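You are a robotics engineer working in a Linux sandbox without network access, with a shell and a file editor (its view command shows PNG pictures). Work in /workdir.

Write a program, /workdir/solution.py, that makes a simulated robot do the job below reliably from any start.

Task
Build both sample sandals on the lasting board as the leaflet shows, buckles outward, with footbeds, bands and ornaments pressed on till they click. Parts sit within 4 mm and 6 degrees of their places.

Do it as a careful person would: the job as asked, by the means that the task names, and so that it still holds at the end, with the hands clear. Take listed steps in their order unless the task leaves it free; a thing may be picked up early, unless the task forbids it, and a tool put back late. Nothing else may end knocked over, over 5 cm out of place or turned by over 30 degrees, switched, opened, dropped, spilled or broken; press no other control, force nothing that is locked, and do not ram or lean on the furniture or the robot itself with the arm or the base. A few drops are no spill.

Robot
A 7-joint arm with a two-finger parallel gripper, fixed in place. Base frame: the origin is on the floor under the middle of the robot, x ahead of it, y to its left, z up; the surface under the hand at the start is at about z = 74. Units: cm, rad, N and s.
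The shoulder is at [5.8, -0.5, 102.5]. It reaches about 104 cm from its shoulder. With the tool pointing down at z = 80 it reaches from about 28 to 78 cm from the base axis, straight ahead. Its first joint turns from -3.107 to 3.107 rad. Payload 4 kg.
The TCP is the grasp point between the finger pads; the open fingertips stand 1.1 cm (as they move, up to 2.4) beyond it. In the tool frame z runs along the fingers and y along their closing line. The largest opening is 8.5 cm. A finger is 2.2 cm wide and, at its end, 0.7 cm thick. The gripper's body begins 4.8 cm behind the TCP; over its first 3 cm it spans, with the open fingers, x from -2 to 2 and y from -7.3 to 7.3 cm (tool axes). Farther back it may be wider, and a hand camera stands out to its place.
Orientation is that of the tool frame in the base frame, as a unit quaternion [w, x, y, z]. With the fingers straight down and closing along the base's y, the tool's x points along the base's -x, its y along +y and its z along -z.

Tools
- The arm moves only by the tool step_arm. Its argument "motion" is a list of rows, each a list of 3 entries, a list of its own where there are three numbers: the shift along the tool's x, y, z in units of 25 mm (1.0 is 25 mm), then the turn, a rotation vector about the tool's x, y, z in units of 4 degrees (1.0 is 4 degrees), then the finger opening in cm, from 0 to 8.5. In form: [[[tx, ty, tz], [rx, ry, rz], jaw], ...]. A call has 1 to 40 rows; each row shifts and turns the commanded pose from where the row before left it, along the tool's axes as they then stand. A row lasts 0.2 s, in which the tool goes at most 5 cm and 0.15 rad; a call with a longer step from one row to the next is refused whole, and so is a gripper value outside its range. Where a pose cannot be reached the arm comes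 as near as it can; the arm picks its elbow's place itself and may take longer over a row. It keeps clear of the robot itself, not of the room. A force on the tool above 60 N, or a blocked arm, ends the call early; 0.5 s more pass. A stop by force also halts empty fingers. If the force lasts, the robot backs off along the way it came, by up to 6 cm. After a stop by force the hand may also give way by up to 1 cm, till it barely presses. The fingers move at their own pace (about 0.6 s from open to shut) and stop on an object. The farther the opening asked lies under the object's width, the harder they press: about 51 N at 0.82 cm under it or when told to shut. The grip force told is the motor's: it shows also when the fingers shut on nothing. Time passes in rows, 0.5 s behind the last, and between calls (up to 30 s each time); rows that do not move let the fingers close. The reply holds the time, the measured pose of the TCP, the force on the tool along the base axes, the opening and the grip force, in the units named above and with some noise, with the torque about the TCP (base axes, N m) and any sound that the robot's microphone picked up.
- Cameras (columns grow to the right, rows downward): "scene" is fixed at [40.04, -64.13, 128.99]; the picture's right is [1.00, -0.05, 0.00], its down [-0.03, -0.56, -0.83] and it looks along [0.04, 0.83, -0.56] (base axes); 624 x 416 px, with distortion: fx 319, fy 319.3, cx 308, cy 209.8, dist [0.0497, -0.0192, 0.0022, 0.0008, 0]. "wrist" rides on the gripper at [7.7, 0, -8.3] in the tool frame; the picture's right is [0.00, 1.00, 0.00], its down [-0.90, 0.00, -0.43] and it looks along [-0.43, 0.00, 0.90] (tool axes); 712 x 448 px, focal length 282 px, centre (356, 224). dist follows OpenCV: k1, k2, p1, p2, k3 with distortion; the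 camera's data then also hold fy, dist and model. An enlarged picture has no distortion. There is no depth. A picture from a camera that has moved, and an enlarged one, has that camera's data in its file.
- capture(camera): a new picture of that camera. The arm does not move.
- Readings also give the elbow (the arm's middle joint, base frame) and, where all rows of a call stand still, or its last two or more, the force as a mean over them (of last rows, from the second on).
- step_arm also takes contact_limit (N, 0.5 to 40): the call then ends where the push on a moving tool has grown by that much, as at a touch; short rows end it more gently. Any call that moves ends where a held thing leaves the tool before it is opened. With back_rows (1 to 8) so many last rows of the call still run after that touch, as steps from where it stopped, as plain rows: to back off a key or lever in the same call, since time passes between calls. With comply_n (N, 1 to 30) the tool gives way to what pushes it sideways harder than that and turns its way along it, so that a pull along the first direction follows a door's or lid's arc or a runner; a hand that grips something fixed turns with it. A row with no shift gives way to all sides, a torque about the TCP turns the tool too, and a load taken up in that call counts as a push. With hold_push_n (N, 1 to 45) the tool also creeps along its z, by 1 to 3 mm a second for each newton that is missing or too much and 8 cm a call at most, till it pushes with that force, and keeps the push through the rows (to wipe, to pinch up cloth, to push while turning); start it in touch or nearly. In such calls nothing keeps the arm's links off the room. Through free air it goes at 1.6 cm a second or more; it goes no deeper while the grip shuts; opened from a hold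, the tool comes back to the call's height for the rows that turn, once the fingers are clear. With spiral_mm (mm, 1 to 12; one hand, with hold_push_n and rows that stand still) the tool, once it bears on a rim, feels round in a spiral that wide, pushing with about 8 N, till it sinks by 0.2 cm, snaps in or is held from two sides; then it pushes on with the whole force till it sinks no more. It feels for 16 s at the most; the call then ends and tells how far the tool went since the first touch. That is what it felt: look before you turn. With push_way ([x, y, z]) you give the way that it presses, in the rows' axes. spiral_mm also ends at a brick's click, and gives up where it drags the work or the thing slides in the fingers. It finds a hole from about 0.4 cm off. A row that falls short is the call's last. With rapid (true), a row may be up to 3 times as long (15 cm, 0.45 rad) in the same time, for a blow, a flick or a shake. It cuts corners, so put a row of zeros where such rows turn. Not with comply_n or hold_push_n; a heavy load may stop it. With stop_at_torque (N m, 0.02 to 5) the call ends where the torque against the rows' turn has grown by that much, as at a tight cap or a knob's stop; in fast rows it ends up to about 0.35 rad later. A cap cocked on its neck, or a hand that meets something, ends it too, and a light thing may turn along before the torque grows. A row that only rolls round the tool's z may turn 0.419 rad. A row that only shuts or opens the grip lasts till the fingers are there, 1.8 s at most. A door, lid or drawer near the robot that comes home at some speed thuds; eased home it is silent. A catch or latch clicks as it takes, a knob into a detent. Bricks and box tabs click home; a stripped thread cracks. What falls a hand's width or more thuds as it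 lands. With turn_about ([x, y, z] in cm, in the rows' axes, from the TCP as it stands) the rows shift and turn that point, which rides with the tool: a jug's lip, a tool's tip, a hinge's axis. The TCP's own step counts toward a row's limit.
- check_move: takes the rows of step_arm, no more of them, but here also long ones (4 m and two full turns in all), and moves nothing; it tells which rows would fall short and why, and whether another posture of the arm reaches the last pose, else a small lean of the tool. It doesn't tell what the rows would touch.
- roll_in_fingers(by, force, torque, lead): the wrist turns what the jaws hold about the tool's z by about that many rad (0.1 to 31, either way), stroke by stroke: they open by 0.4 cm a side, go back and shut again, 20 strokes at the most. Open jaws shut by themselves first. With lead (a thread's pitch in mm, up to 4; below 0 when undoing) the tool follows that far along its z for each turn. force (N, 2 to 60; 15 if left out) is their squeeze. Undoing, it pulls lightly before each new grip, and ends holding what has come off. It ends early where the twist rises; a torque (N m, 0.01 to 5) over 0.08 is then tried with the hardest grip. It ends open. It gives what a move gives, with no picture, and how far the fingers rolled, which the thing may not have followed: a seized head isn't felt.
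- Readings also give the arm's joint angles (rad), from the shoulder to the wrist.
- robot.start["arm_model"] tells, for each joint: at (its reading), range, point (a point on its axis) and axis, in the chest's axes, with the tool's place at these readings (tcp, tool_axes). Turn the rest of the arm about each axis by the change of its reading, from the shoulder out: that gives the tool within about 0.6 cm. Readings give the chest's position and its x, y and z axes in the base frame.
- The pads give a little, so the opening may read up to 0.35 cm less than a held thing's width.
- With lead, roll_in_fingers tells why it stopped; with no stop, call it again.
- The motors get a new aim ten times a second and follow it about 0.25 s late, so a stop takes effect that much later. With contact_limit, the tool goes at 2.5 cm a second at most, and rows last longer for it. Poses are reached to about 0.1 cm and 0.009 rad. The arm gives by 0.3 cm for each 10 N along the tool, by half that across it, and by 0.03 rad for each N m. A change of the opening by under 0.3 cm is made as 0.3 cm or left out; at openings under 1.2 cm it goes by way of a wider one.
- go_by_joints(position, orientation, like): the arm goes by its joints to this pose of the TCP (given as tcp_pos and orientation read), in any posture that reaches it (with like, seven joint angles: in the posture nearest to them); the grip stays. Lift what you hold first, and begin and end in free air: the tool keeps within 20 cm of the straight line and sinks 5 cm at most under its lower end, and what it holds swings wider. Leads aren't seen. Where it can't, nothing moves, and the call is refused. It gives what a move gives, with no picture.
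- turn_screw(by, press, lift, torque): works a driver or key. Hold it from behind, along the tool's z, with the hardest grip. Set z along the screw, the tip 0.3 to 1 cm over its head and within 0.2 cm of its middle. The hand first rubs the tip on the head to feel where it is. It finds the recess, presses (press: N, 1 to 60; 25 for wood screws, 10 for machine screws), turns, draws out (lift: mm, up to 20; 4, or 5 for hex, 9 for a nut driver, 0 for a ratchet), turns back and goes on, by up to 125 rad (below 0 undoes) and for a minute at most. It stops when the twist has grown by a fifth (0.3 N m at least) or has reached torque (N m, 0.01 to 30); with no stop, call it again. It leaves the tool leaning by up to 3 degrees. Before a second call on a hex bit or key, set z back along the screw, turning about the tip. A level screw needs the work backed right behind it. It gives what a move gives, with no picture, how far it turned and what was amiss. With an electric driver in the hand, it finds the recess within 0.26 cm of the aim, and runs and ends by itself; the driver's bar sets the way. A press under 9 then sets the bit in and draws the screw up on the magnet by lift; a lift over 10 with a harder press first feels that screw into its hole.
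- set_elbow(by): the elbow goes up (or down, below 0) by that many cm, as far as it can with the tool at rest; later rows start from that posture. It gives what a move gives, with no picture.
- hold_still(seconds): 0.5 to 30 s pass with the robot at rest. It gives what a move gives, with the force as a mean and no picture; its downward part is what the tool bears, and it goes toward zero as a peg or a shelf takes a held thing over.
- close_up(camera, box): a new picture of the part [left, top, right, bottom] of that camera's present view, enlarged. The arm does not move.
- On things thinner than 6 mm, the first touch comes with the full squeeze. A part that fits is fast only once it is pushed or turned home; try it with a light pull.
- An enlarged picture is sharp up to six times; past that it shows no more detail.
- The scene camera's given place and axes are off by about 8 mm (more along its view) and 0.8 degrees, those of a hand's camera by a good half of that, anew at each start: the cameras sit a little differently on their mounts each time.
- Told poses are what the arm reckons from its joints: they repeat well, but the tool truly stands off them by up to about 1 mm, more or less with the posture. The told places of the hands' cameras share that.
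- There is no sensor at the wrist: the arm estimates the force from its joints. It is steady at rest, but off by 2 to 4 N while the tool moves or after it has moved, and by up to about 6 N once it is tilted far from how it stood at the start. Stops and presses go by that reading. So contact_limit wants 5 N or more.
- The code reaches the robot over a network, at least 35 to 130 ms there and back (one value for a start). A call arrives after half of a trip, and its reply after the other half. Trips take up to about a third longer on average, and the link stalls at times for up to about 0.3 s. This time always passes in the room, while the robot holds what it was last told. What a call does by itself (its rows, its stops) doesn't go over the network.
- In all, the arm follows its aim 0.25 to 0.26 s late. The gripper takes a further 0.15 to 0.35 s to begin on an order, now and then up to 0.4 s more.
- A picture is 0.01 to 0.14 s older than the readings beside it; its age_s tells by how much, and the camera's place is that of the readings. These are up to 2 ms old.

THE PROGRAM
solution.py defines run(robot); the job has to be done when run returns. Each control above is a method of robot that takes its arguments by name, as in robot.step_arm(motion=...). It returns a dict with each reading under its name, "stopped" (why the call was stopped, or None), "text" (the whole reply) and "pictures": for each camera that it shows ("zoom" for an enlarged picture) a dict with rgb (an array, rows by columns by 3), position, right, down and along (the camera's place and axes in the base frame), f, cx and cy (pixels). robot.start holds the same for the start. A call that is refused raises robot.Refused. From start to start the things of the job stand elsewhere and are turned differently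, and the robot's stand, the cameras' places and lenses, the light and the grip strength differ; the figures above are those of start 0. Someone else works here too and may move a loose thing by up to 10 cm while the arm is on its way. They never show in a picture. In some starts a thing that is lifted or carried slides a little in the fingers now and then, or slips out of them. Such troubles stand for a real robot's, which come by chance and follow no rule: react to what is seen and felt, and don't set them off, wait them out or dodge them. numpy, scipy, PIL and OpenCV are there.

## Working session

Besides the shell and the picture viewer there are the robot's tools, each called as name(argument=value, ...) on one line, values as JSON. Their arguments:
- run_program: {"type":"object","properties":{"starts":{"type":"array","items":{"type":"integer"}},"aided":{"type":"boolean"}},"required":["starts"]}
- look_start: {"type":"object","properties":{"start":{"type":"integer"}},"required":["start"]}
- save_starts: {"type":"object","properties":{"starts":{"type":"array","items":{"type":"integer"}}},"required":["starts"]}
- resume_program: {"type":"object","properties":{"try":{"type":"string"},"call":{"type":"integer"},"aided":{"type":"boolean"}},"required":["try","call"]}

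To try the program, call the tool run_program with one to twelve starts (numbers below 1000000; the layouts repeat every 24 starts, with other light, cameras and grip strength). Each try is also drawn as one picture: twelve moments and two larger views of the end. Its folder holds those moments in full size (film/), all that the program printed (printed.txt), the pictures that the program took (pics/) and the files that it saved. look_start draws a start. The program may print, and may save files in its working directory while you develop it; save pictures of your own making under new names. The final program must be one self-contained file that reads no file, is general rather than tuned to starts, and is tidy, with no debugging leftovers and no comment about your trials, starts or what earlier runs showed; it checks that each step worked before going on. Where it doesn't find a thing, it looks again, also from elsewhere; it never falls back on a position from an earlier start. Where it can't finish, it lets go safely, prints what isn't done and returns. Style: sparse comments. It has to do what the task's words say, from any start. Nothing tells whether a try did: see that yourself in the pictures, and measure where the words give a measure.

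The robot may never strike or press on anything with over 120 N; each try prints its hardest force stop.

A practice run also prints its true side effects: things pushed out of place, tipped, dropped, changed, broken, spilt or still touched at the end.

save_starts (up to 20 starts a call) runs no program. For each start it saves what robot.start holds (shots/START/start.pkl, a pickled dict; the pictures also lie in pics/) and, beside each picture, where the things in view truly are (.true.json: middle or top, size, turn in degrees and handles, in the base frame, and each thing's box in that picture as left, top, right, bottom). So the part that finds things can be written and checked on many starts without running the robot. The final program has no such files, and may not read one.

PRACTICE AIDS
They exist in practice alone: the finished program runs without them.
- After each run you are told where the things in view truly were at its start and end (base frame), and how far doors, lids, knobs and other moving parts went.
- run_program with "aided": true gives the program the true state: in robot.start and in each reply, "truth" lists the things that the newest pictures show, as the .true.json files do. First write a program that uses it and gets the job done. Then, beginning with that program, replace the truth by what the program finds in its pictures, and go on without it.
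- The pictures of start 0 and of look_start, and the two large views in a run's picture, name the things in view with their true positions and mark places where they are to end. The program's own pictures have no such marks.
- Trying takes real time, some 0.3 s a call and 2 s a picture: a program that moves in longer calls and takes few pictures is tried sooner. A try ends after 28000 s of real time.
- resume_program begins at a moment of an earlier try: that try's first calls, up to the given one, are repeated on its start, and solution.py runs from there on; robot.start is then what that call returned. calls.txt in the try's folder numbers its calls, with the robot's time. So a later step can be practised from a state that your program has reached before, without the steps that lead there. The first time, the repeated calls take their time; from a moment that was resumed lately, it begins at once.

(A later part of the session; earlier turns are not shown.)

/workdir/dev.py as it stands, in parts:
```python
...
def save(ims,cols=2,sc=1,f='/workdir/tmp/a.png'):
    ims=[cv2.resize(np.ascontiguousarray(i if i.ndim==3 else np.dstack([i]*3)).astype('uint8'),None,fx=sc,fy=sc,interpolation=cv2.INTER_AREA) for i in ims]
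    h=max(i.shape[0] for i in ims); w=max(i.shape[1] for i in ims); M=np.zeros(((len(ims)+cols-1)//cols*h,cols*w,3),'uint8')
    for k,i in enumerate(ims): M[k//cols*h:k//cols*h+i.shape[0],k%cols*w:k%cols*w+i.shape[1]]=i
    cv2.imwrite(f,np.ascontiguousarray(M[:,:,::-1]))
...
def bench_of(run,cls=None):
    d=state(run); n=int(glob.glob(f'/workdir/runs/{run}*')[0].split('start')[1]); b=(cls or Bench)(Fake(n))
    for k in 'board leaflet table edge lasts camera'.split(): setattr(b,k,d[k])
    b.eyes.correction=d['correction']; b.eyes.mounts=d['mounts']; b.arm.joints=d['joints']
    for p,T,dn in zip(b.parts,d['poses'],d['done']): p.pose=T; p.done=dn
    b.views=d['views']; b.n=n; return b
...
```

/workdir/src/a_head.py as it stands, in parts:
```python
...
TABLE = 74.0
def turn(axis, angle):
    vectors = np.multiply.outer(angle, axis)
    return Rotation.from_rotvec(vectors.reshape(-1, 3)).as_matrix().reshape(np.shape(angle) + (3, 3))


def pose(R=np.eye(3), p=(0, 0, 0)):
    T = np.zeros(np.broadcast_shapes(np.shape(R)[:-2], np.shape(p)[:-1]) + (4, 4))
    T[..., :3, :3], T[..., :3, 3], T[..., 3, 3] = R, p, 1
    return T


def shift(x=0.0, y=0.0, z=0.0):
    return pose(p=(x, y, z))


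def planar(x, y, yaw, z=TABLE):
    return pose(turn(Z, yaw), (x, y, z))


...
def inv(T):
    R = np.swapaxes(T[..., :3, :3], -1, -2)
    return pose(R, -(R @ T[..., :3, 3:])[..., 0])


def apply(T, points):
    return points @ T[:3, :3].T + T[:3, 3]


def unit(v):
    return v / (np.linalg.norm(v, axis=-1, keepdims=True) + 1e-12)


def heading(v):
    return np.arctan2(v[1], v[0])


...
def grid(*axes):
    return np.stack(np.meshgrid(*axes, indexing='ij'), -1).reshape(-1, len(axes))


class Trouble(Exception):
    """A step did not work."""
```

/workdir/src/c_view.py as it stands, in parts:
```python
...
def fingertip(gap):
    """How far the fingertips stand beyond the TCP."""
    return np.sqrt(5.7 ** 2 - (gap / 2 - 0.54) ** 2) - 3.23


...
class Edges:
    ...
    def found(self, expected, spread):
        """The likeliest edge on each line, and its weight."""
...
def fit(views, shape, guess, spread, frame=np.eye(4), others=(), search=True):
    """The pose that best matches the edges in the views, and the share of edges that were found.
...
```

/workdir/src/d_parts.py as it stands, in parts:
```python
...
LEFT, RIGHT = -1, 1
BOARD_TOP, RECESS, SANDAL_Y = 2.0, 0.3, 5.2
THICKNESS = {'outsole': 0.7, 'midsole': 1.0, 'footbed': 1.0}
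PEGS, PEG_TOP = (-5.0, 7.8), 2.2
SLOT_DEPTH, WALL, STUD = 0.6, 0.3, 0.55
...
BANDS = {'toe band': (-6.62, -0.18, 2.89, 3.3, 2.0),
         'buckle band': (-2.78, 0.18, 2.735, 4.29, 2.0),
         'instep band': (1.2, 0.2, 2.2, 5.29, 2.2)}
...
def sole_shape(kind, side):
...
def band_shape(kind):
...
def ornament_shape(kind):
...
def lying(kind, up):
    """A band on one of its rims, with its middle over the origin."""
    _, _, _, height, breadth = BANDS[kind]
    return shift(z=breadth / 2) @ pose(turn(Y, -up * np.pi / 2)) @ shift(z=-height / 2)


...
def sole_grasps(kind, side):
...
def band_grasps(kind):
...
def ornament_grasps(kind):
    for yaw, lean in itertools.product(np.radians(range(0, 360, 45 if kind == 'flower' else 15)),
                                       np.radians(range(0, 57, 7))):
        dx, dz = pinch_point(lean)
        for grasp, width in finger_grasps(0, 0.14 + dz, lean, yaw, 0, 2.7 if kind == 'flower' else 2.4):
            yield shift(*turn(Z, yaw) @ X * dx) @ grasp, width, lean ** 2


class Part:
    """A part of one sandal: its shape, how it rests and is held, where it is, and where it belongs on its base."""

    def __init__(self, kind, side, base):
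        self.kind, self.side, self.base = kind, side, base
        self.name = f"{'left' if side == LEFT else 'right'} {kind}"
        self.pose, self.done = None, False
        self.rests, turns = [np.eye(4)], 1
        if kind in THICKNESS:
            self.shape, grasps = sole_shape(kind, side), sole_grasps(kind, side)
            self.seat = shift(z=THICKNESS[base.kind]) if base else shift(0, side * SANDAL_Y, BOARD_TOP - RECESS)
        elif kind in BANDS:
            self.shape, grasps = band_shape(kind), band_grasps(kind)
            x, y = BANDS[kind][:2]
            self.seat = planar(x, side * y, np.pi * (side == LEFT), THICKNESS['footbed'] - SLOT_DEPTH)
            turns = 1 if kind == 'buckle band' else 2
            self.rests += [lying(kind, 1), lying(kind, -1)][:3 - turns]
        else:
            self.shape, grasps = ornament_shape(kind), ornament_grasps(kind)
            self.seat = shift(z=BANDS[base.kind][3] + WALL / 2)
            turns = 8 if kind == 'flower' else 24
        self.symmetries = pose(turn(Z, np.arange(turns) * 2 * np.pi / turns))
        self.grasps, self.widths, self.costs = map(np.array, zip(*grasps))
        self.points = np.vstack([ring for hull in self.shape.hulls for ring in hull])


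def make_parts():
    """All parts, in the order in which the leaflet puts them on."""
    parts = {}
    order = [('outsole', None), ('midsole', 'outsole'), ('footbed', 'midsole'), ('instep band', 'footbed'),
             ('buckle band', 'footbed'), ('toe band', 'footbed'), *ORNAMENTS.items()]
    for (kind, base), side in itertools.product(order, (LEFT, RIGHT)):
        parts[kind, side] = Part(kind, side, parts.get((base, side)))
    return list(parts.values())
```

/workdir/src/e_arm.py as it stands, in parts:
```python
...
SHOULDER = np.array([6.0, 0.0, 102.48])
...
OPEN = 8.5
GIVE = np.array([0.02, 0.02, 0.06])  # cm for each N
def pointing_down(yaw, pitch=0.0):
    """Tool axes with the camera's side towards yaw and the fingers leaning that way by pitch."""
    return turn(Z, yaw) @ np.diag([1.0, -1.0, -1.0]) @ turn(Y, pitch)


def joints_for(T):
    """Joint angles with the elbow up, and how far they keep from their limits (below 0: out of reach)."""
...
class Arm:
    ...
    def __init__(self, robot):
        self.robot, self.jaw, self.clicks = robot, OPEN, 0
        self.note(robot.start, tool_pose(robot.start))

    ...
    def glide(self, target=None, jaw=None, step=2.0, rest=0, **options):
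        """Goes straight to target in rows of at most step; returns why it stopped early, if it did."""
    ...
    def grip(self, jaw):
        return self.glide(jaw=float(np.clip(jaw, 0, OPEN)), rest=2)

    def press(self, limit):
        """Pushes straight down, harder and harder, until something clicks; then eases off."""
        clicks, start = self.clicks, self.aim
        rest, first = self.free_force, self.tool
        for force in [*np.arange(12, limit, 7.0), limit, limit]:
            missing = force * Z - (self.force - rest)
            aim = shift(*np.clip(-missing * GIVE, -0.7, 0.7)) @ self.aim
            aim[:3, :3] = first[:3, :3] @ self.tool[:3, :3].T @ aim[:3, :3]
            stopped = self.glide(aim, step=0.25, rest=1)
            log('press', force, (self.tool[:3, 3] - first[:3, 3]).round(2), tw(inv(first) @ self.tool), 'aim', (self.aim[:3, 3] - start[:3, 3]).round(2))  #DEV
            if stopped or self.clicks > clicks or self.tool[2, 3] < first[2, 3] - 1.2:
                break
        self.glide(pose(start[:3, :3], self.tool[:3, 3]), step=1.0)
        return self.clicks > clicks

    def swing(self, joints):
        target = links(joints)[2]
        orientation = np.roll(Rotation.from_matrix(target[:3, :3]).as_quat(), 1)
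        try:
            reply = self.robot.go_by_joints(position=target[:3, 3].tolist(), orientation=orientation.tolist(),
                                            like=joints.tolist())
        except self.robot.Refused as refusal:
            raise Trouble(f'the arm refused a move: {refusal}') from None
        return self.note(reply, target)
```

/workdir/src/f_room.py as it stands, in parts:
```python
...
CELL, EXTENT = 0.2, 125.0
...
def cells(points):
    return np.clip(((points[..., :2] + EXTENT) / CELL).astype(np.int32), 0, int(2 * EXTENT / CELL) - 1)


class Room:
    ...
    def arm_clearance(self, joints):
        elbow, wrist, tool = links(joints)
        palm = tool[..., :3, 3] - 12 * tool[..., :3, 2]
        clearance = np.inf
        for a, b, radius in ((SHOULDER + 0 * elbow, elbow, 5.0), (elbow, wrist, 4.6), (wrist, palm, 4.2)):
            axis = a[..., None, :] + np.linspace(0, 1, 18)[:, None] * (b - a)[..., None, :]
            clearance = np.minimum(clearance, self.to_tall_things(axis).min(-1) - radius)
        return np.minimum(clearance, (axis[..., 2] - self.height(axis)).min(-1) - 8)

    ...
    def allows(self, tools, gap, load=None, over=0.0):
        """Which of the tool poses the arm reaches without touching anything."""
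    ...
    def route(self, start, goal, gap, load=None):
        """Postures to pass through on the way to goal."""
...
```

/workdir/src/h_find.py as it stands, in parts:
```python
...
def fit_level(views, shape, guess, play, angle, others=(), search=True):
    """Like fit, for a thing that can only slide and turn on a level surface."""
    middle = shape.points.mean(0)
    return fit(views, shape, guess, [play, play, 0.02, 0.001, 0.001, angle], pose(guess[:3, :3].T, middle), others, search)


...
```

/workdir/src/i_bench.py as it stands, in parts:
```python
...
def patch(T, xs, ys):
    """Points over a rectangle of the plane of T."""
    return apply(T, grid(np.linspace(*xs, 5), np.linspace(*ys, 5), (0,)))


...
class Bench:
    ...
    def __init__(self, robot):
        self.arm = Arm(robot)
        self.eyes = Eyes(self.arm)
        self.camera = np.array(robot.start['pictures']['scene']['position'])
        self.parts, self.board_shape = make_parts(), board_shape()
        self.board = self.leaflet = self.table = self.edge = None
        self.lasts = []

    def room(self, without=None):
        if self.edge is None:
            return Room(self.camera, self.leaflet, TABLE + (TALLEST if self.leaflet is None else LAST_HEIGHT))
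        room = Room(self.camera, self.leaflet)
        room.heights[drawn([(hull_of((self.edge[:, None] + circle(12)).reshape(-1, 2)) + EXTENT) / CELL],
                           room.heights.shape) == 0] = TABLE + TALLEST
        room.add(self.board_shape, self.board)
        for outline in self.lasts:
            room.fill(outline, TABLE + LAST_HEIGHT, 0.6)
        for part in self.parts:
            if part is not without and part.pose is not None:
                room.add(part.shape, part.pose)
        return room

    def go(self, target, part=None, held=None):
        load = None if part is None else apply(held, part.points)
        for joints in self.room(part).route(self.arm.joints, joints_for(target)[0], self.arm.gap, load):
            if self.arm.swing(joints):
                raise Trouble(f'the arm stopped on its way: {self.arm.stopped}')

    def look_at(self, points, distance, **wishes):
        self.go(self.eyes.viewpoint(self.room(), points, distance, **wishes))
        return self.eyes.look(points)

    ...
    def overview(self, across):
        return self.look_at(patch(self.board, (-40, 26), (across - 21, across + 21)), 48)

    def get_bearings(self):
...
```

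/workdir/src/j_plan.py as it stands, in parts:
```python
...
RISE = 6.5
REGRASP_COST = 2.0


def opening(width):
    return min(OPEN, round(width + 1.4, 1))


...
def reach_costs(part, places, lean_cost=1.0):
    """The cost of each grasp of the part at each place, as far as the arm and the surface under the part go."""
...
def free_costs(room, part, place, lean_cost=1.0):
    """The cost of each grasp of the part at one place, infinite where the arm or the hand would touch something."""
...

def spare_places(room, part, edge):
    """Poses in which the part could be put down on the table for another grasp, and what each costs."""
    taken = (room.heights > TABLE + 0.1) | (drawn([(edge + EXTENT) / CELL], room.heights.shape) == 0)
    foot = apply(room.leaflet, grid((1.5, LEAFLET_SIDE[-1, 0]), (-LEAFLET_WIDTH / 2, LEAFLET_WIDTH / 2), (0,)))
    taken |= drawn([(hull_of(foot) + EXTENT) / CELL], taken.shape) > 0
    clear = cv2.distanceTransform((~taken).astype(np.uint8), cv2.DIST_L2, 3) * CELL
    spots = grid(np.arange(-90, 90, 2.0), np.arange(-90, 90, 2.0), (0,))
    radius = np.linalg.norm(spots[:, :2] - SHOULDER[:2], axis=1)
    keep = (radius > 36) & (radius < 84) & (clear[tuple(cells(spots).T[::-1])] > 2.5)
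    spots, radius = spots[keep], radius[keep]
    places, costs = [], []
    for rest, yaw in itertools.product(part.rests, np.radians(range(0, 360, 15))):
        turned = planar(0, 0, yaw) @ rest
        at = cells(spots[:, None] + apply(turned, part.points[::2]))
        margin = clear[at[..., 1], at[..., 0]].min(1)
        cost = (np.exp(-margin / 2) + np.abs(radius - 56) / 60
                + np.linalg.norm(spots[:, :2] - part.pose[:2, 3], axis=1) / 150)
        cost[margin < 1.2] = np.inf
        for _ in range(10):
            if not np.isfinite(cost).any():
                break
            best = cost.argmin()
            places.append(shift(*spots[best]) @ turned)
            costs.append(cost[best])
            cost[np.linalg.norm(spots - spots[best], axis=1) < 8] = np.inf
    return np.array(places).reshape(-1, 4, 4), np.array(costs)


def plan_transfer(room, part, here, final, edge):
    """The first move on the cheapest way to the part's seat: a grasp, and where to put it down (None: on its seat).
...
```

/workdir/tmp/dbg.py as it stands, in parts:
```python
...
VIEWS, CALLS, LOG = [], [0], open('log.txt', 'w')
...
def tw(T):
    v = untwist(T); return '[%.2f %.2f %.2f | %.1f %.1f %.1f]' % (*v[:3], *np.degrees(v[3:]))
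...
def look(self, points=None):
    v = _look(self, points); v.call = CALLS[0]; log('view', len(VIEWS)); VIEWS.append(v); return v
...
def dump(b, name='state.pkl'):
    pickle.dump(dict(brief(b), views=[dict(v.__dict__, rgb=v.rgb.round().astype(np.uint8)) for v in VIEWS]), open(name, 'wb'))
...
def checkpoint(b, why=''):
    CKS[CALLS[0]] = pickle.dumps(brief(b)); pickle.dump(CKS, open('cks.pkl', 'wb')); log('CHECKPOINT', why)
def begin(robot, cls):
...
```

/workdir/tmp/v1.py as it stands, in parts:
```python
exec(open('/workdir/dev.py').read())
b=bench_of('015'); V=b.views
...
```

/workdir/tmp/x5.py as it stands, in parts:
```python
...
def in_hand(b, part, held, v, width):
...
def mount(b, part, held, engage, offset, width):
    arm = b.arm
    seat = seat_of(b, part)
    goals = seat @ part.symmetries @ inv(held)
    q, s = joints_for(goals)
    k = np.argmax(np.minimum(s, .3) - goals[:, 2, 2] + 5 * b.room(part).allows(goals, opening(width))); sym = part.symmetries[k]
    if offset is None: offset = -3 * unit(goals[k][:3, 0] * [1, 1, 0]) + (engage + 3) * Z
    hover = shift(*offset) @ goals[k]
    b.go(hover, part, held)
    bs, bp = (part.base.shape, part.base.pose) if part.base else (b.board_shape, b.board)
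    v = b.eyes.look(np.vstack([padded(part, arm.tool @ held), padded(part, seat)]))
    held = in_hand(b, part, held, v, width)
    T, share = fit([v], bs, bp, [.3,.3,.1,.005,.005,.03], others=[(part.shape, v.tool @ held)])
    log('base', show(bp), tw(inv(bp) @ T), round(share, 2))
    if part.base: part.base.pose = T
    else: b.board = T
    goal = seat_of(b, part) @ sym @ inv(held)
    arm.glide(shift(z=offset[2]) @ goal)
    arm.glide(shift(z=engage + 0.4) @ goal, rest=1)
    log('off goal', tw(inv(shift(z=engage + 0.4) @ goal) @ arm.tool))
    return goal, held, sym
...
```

View /workdir/tmp/a.png

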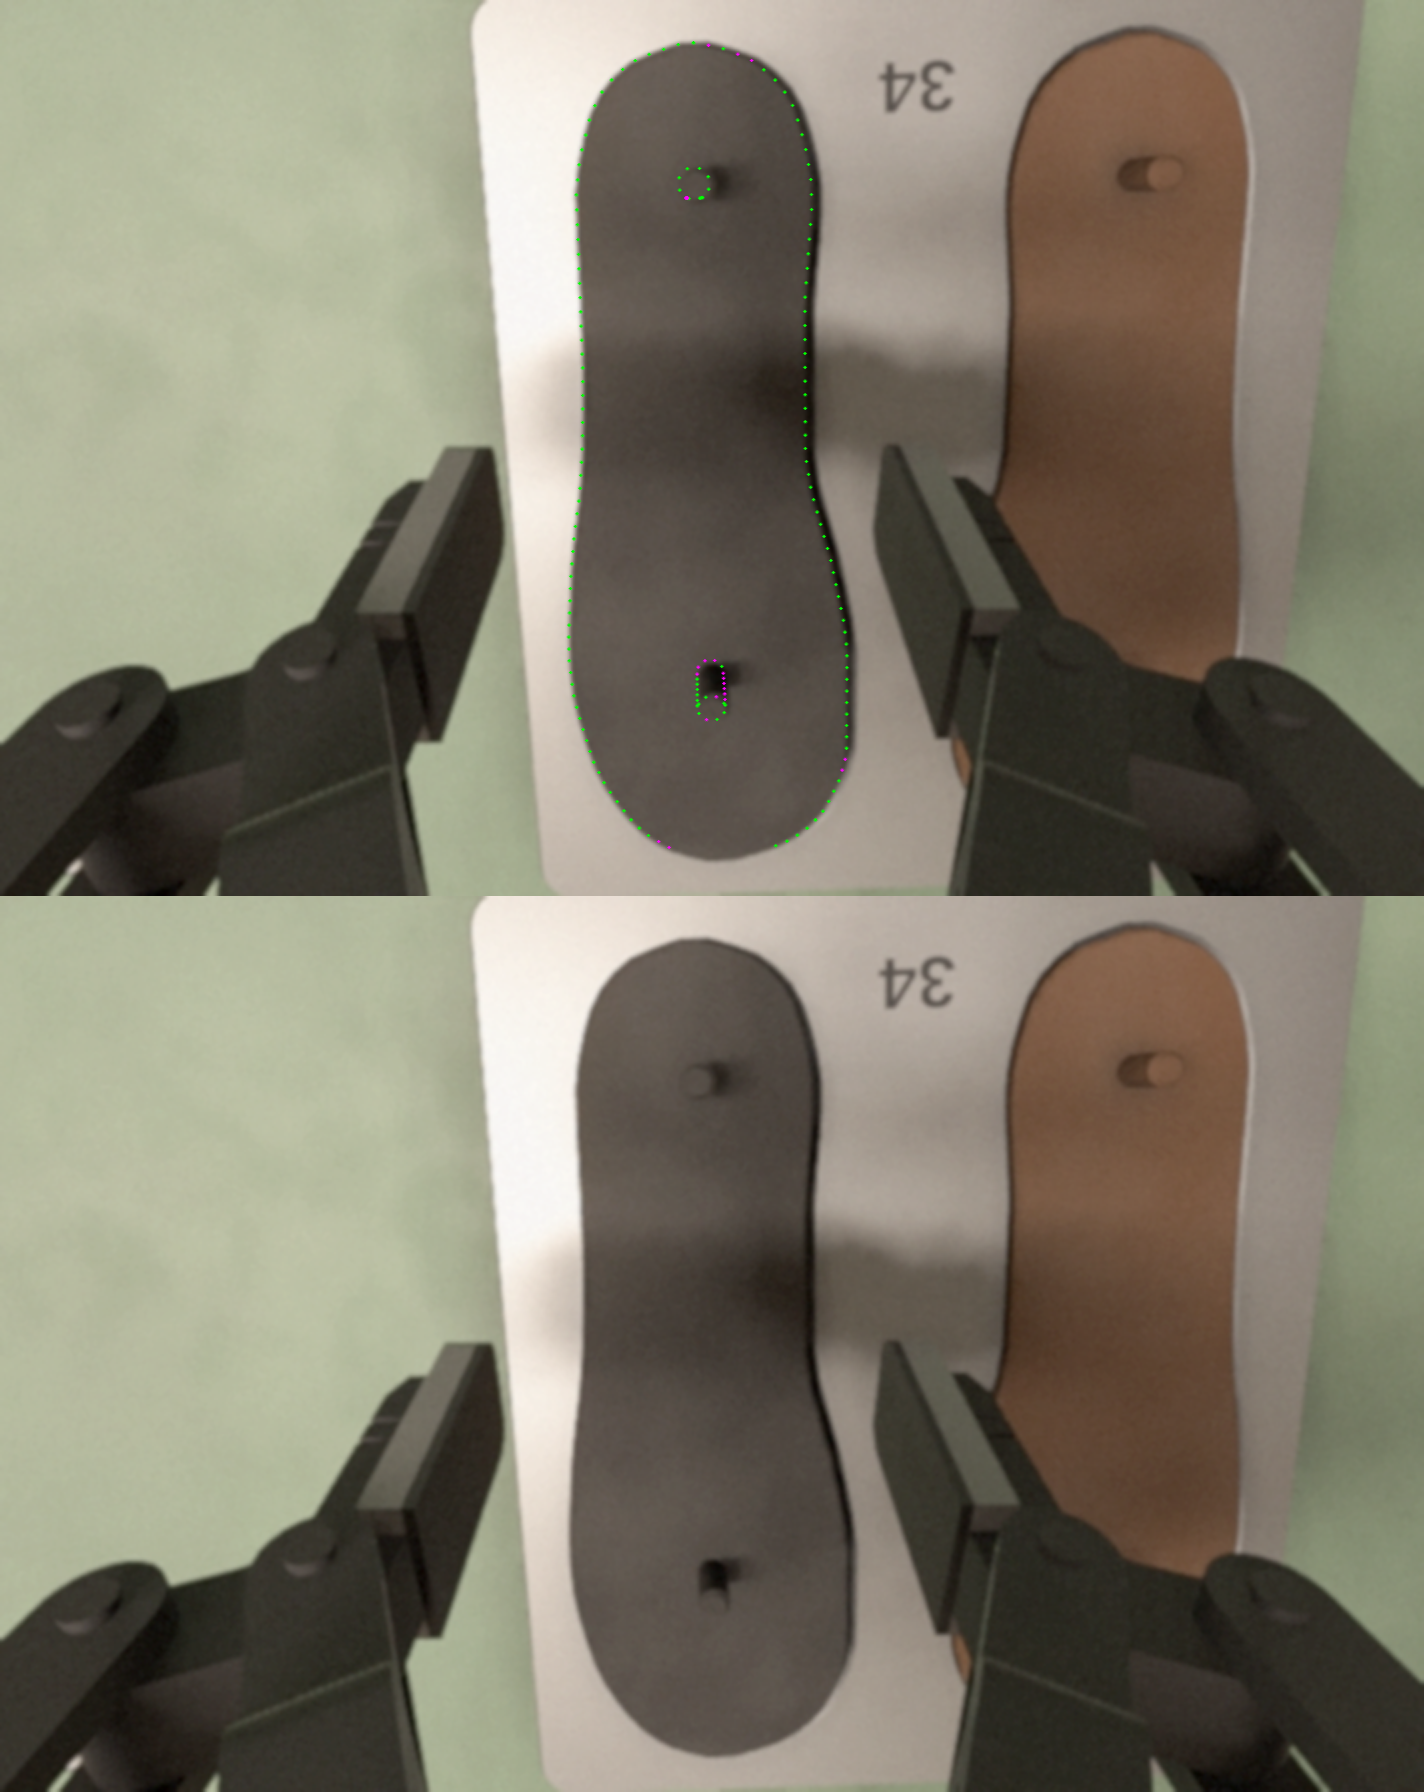

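```bash
cd /workdir && python - <<'EOF'
p='/workdir/src/e_arm.py'; s=open(p).read()
a=s.index("    def press(self"); b=s.index("    def swing(self")
s=s[:a]+'''    def move(self, target, **options):
        if self.glide(target, **options):
            raise Trouble(f'the arm {self.stopped}')

    def touch(self, target, step=0.15):
        """Goes slowly towards target until something is felt."""
        self.unloaded = self.force
        if self.glide(target, step=step, contact_limit=6) and 'as was asked' not in self.stopped:
            raise Trouble(f'the arm {self.stopped}')

    def press(self, limit, floor):
        """Pushes straight down, harder while nothing gives, until it clicks or the TCP is at floor; then eases off."""
        clicks, level, first, force = self.clicks, self.aim[:3, :3], self.tool[:3, :3], min(12, limit)
        for _ in range(14):
            height, missing = self.tool[2, 3], force * Z - (self.force - self.unloaded)
            if height < floor or self.clicks > clicks or (force == limit and missing[2] < 2):
                break
            self.glide(pose(first @ self.tool[:3, :3].T @ self.aim[:3, :3],
                            self.aim[:3, 3] - np.clip(missing * GIVE, -0.7, 0.7)), step=0.25, rest=1)
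            if self.stopped:
                break
            if height - self.tool[2, 3] < 0.15:
                force = min(force + 7, limit)
        self.glide(pose(level, self.tool[:3, 3]), step=1.0)

'''+s[b:]
s=s.replace("""        self.robot, self.jaw, self.clicks = robot, OPEN, 0
""","""        self.robot, self.jaw, self.clicks, self.unloaded = robot, OPEN, 0, np.zeros(3)
""")
open(p,'w').write(s)

p='/workdir/src/d_parts.py'; s=open(p).read()
a=s.index("class Part:"); b=s.index("def make_parts")
s=s[:a]+'''class Part:
    """A part of one sandal: its shape, how it rests and is held, where it is, and where it belongs on its base."""

    def __init__(self, kind, side, base):
        self.kind, self.side, self.base = kind, side, base
        self.name = f"{'left' if side == LEFT else 'right'} {kind}"
        self.pose, self.done, self.clicked = None, False, False
        self.clicks = kind not in ('outsole', 'midsole')
        self.rests, turns = [np.eye(4)], 1
        if kind in THICKNESS:
            self.shape, grasps = sole_shape(kind, side), sole_grasps(kind, side)
            self.seat = shift(z=THICKNESS[base.kind]) if base else shift(0, side * SANDAL_Y, BOARD_TOP - RECESS)
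            self.depth = PEG_TOP - sum(THICKNESS[below.kind] for below in self.bases()) if base else RECESS
            self.top = np.array([1.4, 0, THICKNESS[kind]])
        elif kind in BANDS:
            self.shape, grasps = band_shape(kind), band_grasps(kind)
            x, y, _, height, _ = BANDS[kind]
            self.seat = planar(x, side * y, np.pi * (side == LEFT), THICKNESS['footbed'] - SLOT_DEPTH)
            self.depth, self.top = SLOT_DEPTH, (height + WALL / 2) * Z
            turns = 1 if kind == 'buckle band' else 2
            self.rests += [lying(kind, 1), lying(kind, -1)][:3 - turns]
        else:
            self.shape, grasps = ornament_shape(kind), ornament_grasps(kind)
            self.seat, self.depth, self.top = shift(*base.top), STUD, 0.9 * Z
            turns = 8 if kind == 'flower' else 24
        self.symmetries = pose(turn(Z, np.arange(turns) * 2 * np.pi / turns))
        self.grasps, self.widths, self.costs = map(np.array, zip(*grasps))
        self.twins = KDTree(self.grasps.reshape(-1, 16)).query(
            (self.symmetries[:, None] @ self.grasps).reshape(turns, -1, 16))[1]
        self.points = np.vstack([ring for hull in self.shape.hulls for ring in hull])

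    def bases(self):
        return [self.base, *self.base.bases()] if self.base else []


'''+s[b:]
open(p,'w').write(s)

p='/workdir/src/i_bench.py'; s=open(p).read()
s=s.replace('''        self.lasts = []

''','''        self.lasts = []
        self.in_hand = self.held = None

''')
s=s.replace("if part is not without and part.pose is not None:","if part not in (without, self.in_hand) and part.pose is not None:")
s=s.replace('''    def go(self, target, part=None, held=None):
        load = None if part is None else apply(held, part.points)
        for joints in self.room(part).route(self.arm.joints, joints_for(target)[0], self.arm.gap, load):
''','''    def load(self):
        return None if self.in_hand is None else apply(self.held, self.in_hand.points)

    def go(self, target):
        for joints in self.room().route(self.arm.joints, joints_for(target)[0], self.arm.gap, self.load()):
''')
open(p,'w').write(s)

p='/workdir/src/j_plan.py'; s=open(p).read()
s=s.replace('''def spare_places(room, part, edge):
    """Poses in which the part could be put down on the table for another grasp, and what each costs."""
    taken =''','''def elbow_room(room, edge):
    """For each cell of the table, how far away the nearest thing is."""
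    taken =''')
s=s.replace('''    clear = cv2.distanceTransform((~taken).astype(np.uint8), cv2.DIST_L2, 3) * CELL
''','''    return cv2.distanceTransform((~taken).astype(np.uint8), cv2.DIST_L2, 3) * CELL


def spare_places(room, part, edge):
    """Poses in which the part could be put down on the table for another grasp, and what each costs."""
    clear = elbow_room(room, edge)
''')
s+='''

def fingertip_poses(point, yaws):
    """Tool poses, upright ones first, that set the nearly shut fingertips on a point of a level surface."""
    lean, yaw = grid(np.radians(sorted(range(-42, 61, 3), key=abs)), yaws).T
    R = pointing_down(yaw, lean)
    tools = pose(R, point + 1.1 * np.sign(lean)[:, None] * R[..., 0] - fingertip(PRESS_GAP) * R[..., 2])
    return tools[joints_for(tools)[1] > 0]


def first_allowed(room, tools, gap, moves, load=None):
    """The first of the tool poses from which each of the moves leads to a free pose."""
    for some in np.array_split(tools, len(tools) // 40 + 1):
        for move in moves:
            some = some[room.allows(shift(*move) @ some, gap, load)]
        if len(some):
            return some[0]
    return None


def dragged(part, spot, way):
    """The poses through which the part goes when a spot of it is dragged by way; it trails behind that spot."""
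    middle = apply(part.pose, part.shape.points.mean(0))
    lever = np.linalg.norm((middle - spot)[:2])
    angle = (heading(spot - middle) - heading(way) + np.pi) % (2 * np.pi) - np.pi
    share = np.linspace(0, 1, 9)[1:]
    turned = (2 * np.arctan(np.tan(angle / 2) * np.exp(-share * np.linalg.norm(way) / lever)) - angle) * (lever > 2.5)
    return pose(turn(Z, turned), spot + share[:, None] * way) @ shift(*-spot) @ part.pose


def plan_drag(room, without, part, final, edge, worst):
    """A tool pose on top of the part and a shift that drags it to where its grasp costs less than worst."""
    clear, points = elbow_room(without, edge), apply(part.pose, part.points)
    if part.kind in THICKNESS:
        spots = apply(part.pose, grid((-7.2, 0, 4.5), (0,), (THICKNESS[part.kind],)))
    else:
        spots = [np.r_[apply(part.pose, part.top)[:2], points[:, 2].max()]]

    def margin(places):
        at = cells(part.points[::2] @ np.swapaxes(places[:, :3, :3], 1, 2) + places[:, None, :3, 3])
        return clear[at[..., 1], at[..., 0]].min(1)

    options, now = [], margin(part.pose[None])[0]
    for spot, yaw, length in itertools.product(spots, np.radians(range(0, 360, 20)), (5, 9, 14)):
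        way = length * turn(Z, yaw) @ X
        places = dragged(part, spot, way)
        if margin(places).min() >= min(now - 0.2, 0.8) and margin(places)[-1] > 1.2:
            cost = (reach_costs(part, places[-1:])[0] + final).min()
            options.append((cost + length / 20 + np.exp(-margin(places)[-1] / 1.5), spot, way, places[-1]))
    for cost, spot, way, place in sorted(options, key=lambda option: option[0]):
        if cost < worst:
            tools = fingertip_poses(spot, heading(spot - SHOULDER) + np.radians(range(-90, 270, 30)))
            tools = tools[room.allows(shift(z=0.2) @ tools, PRESS_GAP)]
            tool = first_allowed(without, tools, PRESS_GAP, [3 * Z, way / 2, way, way + 3 * Z])
            if tool is not None and (free_costs(without, part, place) + final).min() < worst:
                return tool, way, place
    return None
'''
s=s.replace("REGRASP_COST = 2.0\n","REGRASP_COST = 2.0\nPRESS_GAP = 0.8\n")
open(p,'w').write(s)

p='/workdir/src/f_room.py'; s=open(p).read()
s=s.replace("((SHOULDER + 0 * elbow, elbow, 5.0),","((SHOULDER + 0 * elbow, elbow, 4.7),")
open(p,'w').write(s)
EOF
cat > src/k_work.py <<'EOF'


# ---------------------------------------------------------------- building

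TRIES = 14
SQUEEZE = 1.0
GUIDE_FORCE, FULL_FORCE = 16.0, 48.0


def padded(points, margin=1.0):
    return (points[:, None] + grid((-margin, margin), (-margin, margin), (0,))).reshape(-1, 3)


class Builder(Bench):
    """Puts the parts on, one by one."""

    def seat(self, part):
        return (part.base.pose if part.base else self.board) @ part.seat

    def miss(self, part):
        """How far the part is from its seat at most: sideways, and in height."""
        here = apply(part.pose, part.points)
        errors = [np.abs(here - apply(self.seat(part) @ turned, part.points)) for turned in part.symmetries]
        return min((np.linalg.norm(error[:, :2], axis=1).max(), error[:, 2].max()) for error in errors)

    def around(self, part):
        """The parts already on the same sandal, which may hide this one."""
        return [(other.shape, other.pose) for other in self.parts if other.done and other is not part]

    def add(self, part):
        for _ in range(TRIES):
            try:
                if self.in_hand is not None:
                    self.put_aside()
                if part.pose is None:
                    self.find(part)
                self.advance(part)
            except Trouble as trouble:
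                print(f'{part.name}: {trouble}')
                log('TROUBLE', trouble)  #DEV
                self.regain_balance()
            checkpoint(self, part.name)  #DEV
            if part.done:
                return
        raise Trouble(f'the {part.name} would not go on')

    def regain_balance(self):
        """After a trouble: notes whether the part is still in the hand, and draws the hand up."""
        if self.in_hand is not None and self.arm.gap < self.arm.jaw + 0.15:
            self.in_hand.pose = self.in_hand = None
        if self.arm.tool[2, 3] < TABLE + 16:
            self.arm.glide(shift(z=3) @ self.arm.aim)

    def find(self, part):
        self.arm.grip(OPEN)
        near = self.arm.tool[:3, 3] * [1, 1, 0] + TABLE * Z
        with contextlib.suppress(Trouble):
            self.search([self.look_at(patch(shift(*near), (-18, 18), (-18, 18)), 42)])
        if part.pose is None:
            self.search([self.overview(across) for across in (-38, 0, 38)])
        if part.pose is None:
            for other in self.parts:
                other.pose = other.pose if other.done else None
            raise Trouble('it was not found')

    def advance(self, part):
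        """Brings the part one move nearer to its seat."""
        room, without = self.room(), self.room(part)
        final = free_costs(without, part, self.seat(part), 2.0)[part.twins].min(0)
        here = free_costs(room, part, part.pose)
        direct = (here + final).min()
        log('advance', part.name, show(part.pose), 'direct', round(direct, 2), 'here', round(here.min(), 2), 'final', round(final.min(), 2))  #DEV
        if np.isinf(here).all() or (part.kind in THICKNESS and direct > final.min() + 1.5):
            worst = min(direct - 0.7, final.min() + 2.5) if np.isfinite(here).any() else np.inf
            for costs in (final, np.zeros(len(final))):
                drag = plan_drag(room, without, part, costs, self.edge, worst)
                if drag is not None:
                    return self.drag(part, *drag)
                if np.isfinite(here).any():
                    break
        grasp, place = plan_transfer(without, part, here, final, self.edge)
        self.pick(part, grasp)
        if place is None:
            self.mount(part)
        else:
            self.put_down(place)

    def sight(self, part):
        """Makes sure from close by that a resting part is where it was last seen, and measures it anew."""
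        view = self.eyes.look(padded(apply(part.pose, part.points), 1.5))
        expected, part.pose = part.pose, None
        for play, angle in ((0.6, 0.1), (1.8, 0.35)):
            place, share = fit_level([view], part.shape, expected, play, angle, self.around(part))
            log('sight', show(expected), show(place), round(share, 2))  #DEV
            if share > 0.62:
                part.pose = place
                return np.linalg.norm(apply(place, part.points) - apply(expected, part.points), axis=1).max()
        raise Trouble('it is not where it was')

    def drag(self, part, tool, way, place):
        log('drag', show(tool), way.round(1), show(place))  #DEV
        arm = self.arm
        arm.grip(PRESS_GAP)
        self.go(shift(z=3) @ tool)
        if self.sight(part) > 0.8:
            return
        arm.move(shift(z=0.5) @ tool)
        arm.touch(shift(z=-0.5) @ tool)
        arm.move(shift(z=-0.15) @ arm.aim)
        part.pose = None
        arm.move(shift(*way) @ arm.aim, step=0.6)
        arm.move(shift(z=3.5) @ arm.aim)
        self.find(part)

    def pick(self, part, choice):
        arm, grasp, width = self.arm, part.grasps[choice], part.widths[choice]
        log('pick', grasp[:3, 3].round(2), 'width', round(width, 2), 'lean', np.degrees(np.arctan2((part.pose @ grasp)[2, 0], -(part.pose @ grasp)[2, 2])).round())  #DEV
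        arm.grip(opening(width))
        self.go(shift(z=RISE) @ part.pose @ grasp)
        if self.sight(part) > 0.5 and not self.room().allows((part.pose @ grasp)[None], arm.jaw, over=-0.1)[0]:
            raise Trouble('it has shifted')
        goal = part.pose @ grasp
        arm.move(shift(z=RISE - 1) @ goal)
        arm.move(shift(z=2.5) @ goal)
        arm.touch(goal, step=0.4)
        if arm.tool[2, 3] > goal[2, 3] + 0.35:
            raise Trouble('the fingers came down on something')
        arm.grip(width - SQUEEZE)
        if not -0.9 < arm.gap - width < 0.6:
            part.pose = None
            arm.grip(opening(width))
            raise Trouble('the fingers missed it')
        held = inv(arm.tool) @ part.pose
        self.in_hand, self.width = part, width
        self.held = shift(y=-(held @ grasp)[1, 3]) @ held
        self.came_from = part.pose
        arm.move(shift(z=RISE) @ arm.aim, step=1.5)

    def weigh_up(self, view):
        """Measures how the part sits in the fingers."""
        part, best = self.in_hand, (None, 0)
        squeezed = (self.arm.gap - 0.16) / self.width if part.kind == 'outsole' else 1
        shape, frame = part.shape.squeezed(self.held, squeezed), inv(self.held) @ shift(z=fingertip(self.width) - 0.5)
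        for spread in ([0.3, 0.2, 0.2, 0.01, 0.015, 0.015], [1.0, 0.15, 0.7, 0.02, 0.25, 0.04]):
            best = max(best, fit([view], shape, view.tool @ self.held, spread, frame), key=lambda found: found[1])
            log('in hand', tw(inv(view.tool) @ best[0] @ inv(self.held)), round(best[1], 2))  #DEV
            if best[1] > 0.8:
                break
        if best[1] < 0.5:
            raise Trouble('it has slid in the fingers')
        self.held = inv(view.tool) @ best[0]

    def let_go(self):
        part, arm = self.in_hand, self.arm
        part.pose, self.in_hand = arm.tool @ self.held, None
        arm.grip(opening(self.width))
        arm.move(shift(z=RISE) @ arm.aim)

    def put_down(self, place):
        part, arm = self.in_hand, self.arm
        log('put down', show(place))  #DEV
        self.go(shift(z=4) @ place @ inv(self.held))
        self.weigh_up(self.eyes.look(padded(apply(arm.tool @ self.held, part.points))))
        goal = place @ inv(self.held)
        arm.move(shift(z=2.5) @ goal)
        arm.move(shift(z=0.6) @ goal)
        arm.touch(shift(z=-0.15) @ goal)
        self.let_go()
        part.pose = place

    def put_aside(self):
        """Gets the hand empty, however the part sits in it."""
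        goal = self.came_from @ inv(self.held)
        self.go(shift(z=4) @ goal)
        self.arm.touch(shift(z=-0.2) @ goal, step=0.3)
        part = self.in_hand
        self.let_go()
        part.pose = None

    def hover(self, part):
        """Holds the part beside and above its seat; returns which way round it will go on."""
        room, seat = self.room(), self.seat(part)
        goals = seat @ part.symmetries @ inv(self.held)
        joints, slack = joints_for(goals)
        costs = (np.arccos(np.clip(-goals[:, 2, 2], -1, 1)) ** 2 + 4 * np.maximum(0.25 - slack, 0)
                 + 0.03 * np.abs(joints - self.arm.joints).max(1))
        for k in np.argsort(costs):
            if not room.allows(goals[k][None], opening(self.width), over=-0.25)[0]:
                continue
            if part.kind in THICKNESS:
                offsets = [seat[:3, 1] * way * 7.5 for way in (-part.side, part.side)]
            else:
                offsets = [-unit(goals[k][:3, 0] * [1, 1, 0]) * back for back in (3, 2, 1, 0)]
            for offset, height in itertools.product(offsets, part.depth + np.array([3, 4.5, 2])):
                tools = np.array([shift(*offset * share + height * Z) for share in (0, 0.5, 1)]) @ goals[k]
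                if room.allows(tools, self.arm.gap, self.load(), over=0.3).all():
                    self.go(tools[-1])
                    return part.symmetries[k], height
        raise Trouble('it cannot be put on as it is held')

    def sight_base(self, part, view):
        """Measures the base in the same picture as the held part, so that the camera's errors cancel."""
        base = part.base if part.base and part.base.base else None
        shape, expected = (base.shape, base.pose) if base else (self.board_shape, self.board)
        others = [(part.shape, view.tool @ self.held), *self.around(base)]
        place, share = fit([view], shape, expected, [0.5, 0.5, 0.1, 0.005, 0.005, 0.02], shift(*shape.points.mean(0)), others)
        log('base', show(expected), tw(inv(expected) @ place), round(share, 2))  #DEV
        if share < 0.45:
            raise Trouble('its base is not where it was')
        for other in self.parts:
            if other.done and (base is None or other.side == part.side):
                other.pose = place @ inv(expected) @ other.pose
        if base is None:
            self.board = place

    def mount(self, part):
        arm, clicks = self.arm, self.arm.clicks
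        for nudge in ((0, 0), (0, 0), (0.13, 0), (-0.13, 0), (0, 0.13), (0, -0.13)):
            turned, height = self.hover(part)
            view = self.eyes.look(padded(np.vstack([apply(T, part.points) for T in (arm.tool @ self.held, self.seat(part))]), 1.5))
            self.weigh_up(view)
            self.sight_base(part, view)
            goal = self.seat(part) @ shift(*nudge) @ turned @ inv(self.held)
            arm.move(shift(z=height) @ goal)
            arm.move(shift(z=part.depth + 0.4) @ goal, rest=1)
            log('off goal', tw(inv(shift(z=part.depth + 0.4) @ goal) @ arm.tool))  #DEV
            arm.touch(shift(z=-0.2) @ goal)
            log('touched', (arm.tool - goal)[:3, 3].round(2))  #DEV
            if part.base and arm.clicks == clicks and arm.tool[2, 3] > goal[2, 3] + 0.3:
                arm.press(GUIDE_FORCE, goal[2, 3] + 0.15)
                log('guided', (arm.tool - goal)[:3, 3].round(2))  #DEV
            if arm.clicks > clicks or arm.tool[2, 3] < goal[2, 3] + 0.42:
                break
            arm.move(shift(z=height) @ goal, step=0.6)
        else:
            raise Trouble('it does not go in')
        if part.clicks and arm.clicks == clicks:
            arm.press(FULL_FORCE, goal[2, 3] - 0.3)
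            log('pressed', (arm.tool - goal)[:3, 3].round(2))  #DEV
        part.clicked = arm.clicks > clicks
        self.let_go()
        self.inspect(part)
        for _ in range(2):
            sideways, height = self.miss(part)
            log('miss', round(sideways, 2), round(height, 2), part.clicked)  #DEV
            part.done = part.clicked or (not part.clicks and sideways < 0.35 and height < 0.3)
            if part.done or sideways > 0.5:
                break
            self.press_home(part)

    def inspect(self, part):
        """Measures a part that has just been put on."""
        view = self.eyes.look(padded(apply(part.pose, part.points)))
        expected, others, best = part.pose, self.around(part), (None, 0)
        frame = shift(*part.shape.points.mean(0))
        for spread, search in (([0.1, 0.1, 0.15, 0.01, 0.01, 0.01], False), ([0.5, 0.5, 0.15, 0.01, 0.01, 0.05], True)):
            best = max(best, fit([view], part.shape, expected, spread, frame, others, search), key=lambda found: found[1])
            log('inspect', tw(inv(self.seat(part)) @ best[0]), round(best[1], 2))  #DEV
            if best[1] > 0.75:
                break
        part.pose = best[0] if best[1] > 0.55 else expected if part.clicked else None
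        if part.pose is None:
            raise Trouble('it is not on its seat')

    def press_home(self, part):
        """Presses on top of a part that sits on its seat."""
        arm, clicks = self.arm, self.arm.clicks
        point, along = apply(part.pose, part.top), heading(self.seat(part)[:, 0])
        tool = first_allowed(self.room(part), fingertip_poses(point, [along, along + np.pi]), PRESS_GAP, [0 * Z, RISE * Z])
        if tool is None:
            raise Trouble('its top cannot be reached')
        arm.grip(PRESS_GAP)
        self.go(shift(z=3) @ tool)
        arm.move(shift(z=0.7) @ tool, rest=1)
        arm.touch(shift(z=-0.5) @ tool)
        if arm.clicks == clicks:
            arm.press(FULL_FORCE if part.clicks else GUIDE_FORCE, tool[2, 3] - 1.5)
        part.clicked = arm.clicks > clicks
        arm.move(shift(z=RISE) @ tool)
        arm.grip(OPEN)
        self.inspect(part)
EOF
cat > tmp/x7.py <<'EOF'
def run(robot):
    t = _time.time(); b = begin(robot, Builder)
    try:
        if b.edge is None:
            b.get_bearings(); checkpoint(b, 'survey')
        for part in b.parts:
            if not part.done: b.add(part)
        print('ALL DONE')
    except Trouble as e: print('GAVE UP', e)
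    finally: dump(b); print(len(VIEWS), 'views', CALLS, round(_time.time() - t), 's cpu', round(_time.process_time()))
EOF
cat > tmp/p1.py <<'EOF'
exec(open('/workdir/dev.py').read())
def log(*a): pass
def show(T): return ''
lean=lambda T:int(np.degrees(np.arctan2(T[2,0],-T[2,2])))
class Sim(Builder):
    def drag(s,p,tool,way,place): s.out.append(f'drag{lean(tool)}:{np.linalg.norm(way):.0f}'); p.pose=place
    def pick(s,p,k): s.in_hand=p; s.held=inv(p.grasps[k]); s.width=p.widths[k]; s.out.append(f'{lean(p.pose@p.grasps[k])}>'); s.k=k
    def put_down(s,pl): p=s.in_hand; s.out.append(f'{lean(pl@inv(s.held))},'); p.pose=pl; s.in_hand=None
    def go(s,T): s.T=T
    def mount(s,p):
        s.hover(p); s.out.append(f'{lean(s.T)}'); p.done=True; s.in_hand=None
def sim(b):
    out=[]
    for p in b.parts:
        t=time.time(); b.out=[]
        try:
            if p.pose is None: raise Trouble('LOST')
            for it in range(6):
                b.advance(p)
                if p.done: break
        except Trouble as e: b.out.append('!!'+str(e)+(str(p.pose[:2,3].round()) if p.pose is not None else '')); b.in_hand=None
        p.pose=b.seat(p); p.done=True; out.append(f"{p.side:+d}{p.kind[:3]} {''.join(b.out)}"+(f' [{time.time()-t:.0f}s]' if time.time()-t>5 else ''))
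    return out
if __name__=='__main__':
    for r in sys.argv[1:]: print(r,' | '.join(sim(bench_of(r,Sim))),flush=True)
EOF
python tmp/p1.py 013_start0 013_start1 012_start19
```

```text
013_start0 -1out 0>0 | +1out 14>13 | -1mid drag24:1420>20 | +1mid 0>0 | -1foo 0>0 | +1foo drag45:14drag24:520>20 | -1ins !!it cannot be gripped[34.  4.] | +1ins -16>-16,43>-45 | -1buc 3>3,47>-41 | +1buc 3>3,51>-37 | -1toe 47>-41 | +1toe 28>28,51>-37 | -1con 0>0 | +1con 0>0 | -1flo 0>0 | +1flo 0>0
013_start1 -1out 0>0 | +1out 7>7 | -1mid -7>-6 | +1mid 0>0 | -1foo 13>14 | +1foo drag27:1414>14 | -1ins -39>50 | +1ins -3>-3,-39>50 | -1buc -16>-16,-43>46 | +1buc 52>52,-39>50 | -1toe -1>-1 | +1toe 3>3,51>-38 | -1con 0>0 | +1con 0>0 | -1flo 0>0 | +1flo 0>0
012_start19 -1out 0>0 | +1out 14>13 | -1mid 20>20 | +1mid 0>0 | -1foo 0>0 | +1foo drag27:147>7 | -1ins -40>49 | +1ins -8>-8,47>-41 | -1buc -17>-17 | +1buc -44>45 | -1toe 3>3,-31>58,2>1 | +1toe -3>-4,51>-37 | -1con 0>0 | +1con 0>0 | -1flo 0>0 | +1flo -6>-6
```

```bash
cd /workdir && cat > tmp/v2.py <<'EOF'
exec(open('/workdir/dev.py').read())
b=bench_of(sys.argv[1]); room=b.room()
clear=elbow_room(room,b.edge)
h=np.clip((room.heights-TABLE)*28+40,0,255); im=np.dstack([h,h,np.where(clear>0,h,h+60).clip(0,255)])
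a,c=cells(np.array([10,-55.])),cells(np.array([100,95.]))
im=im[a[1]:c[1],a[0]:c[0]].transpose(1,0,2)[::-1,::-1]
save([im,b.views[2].rgb,b.views[3].rgb],2,1.2)
EOF
python tmp/v2.py 013_start0
```

```text
(no output)
```

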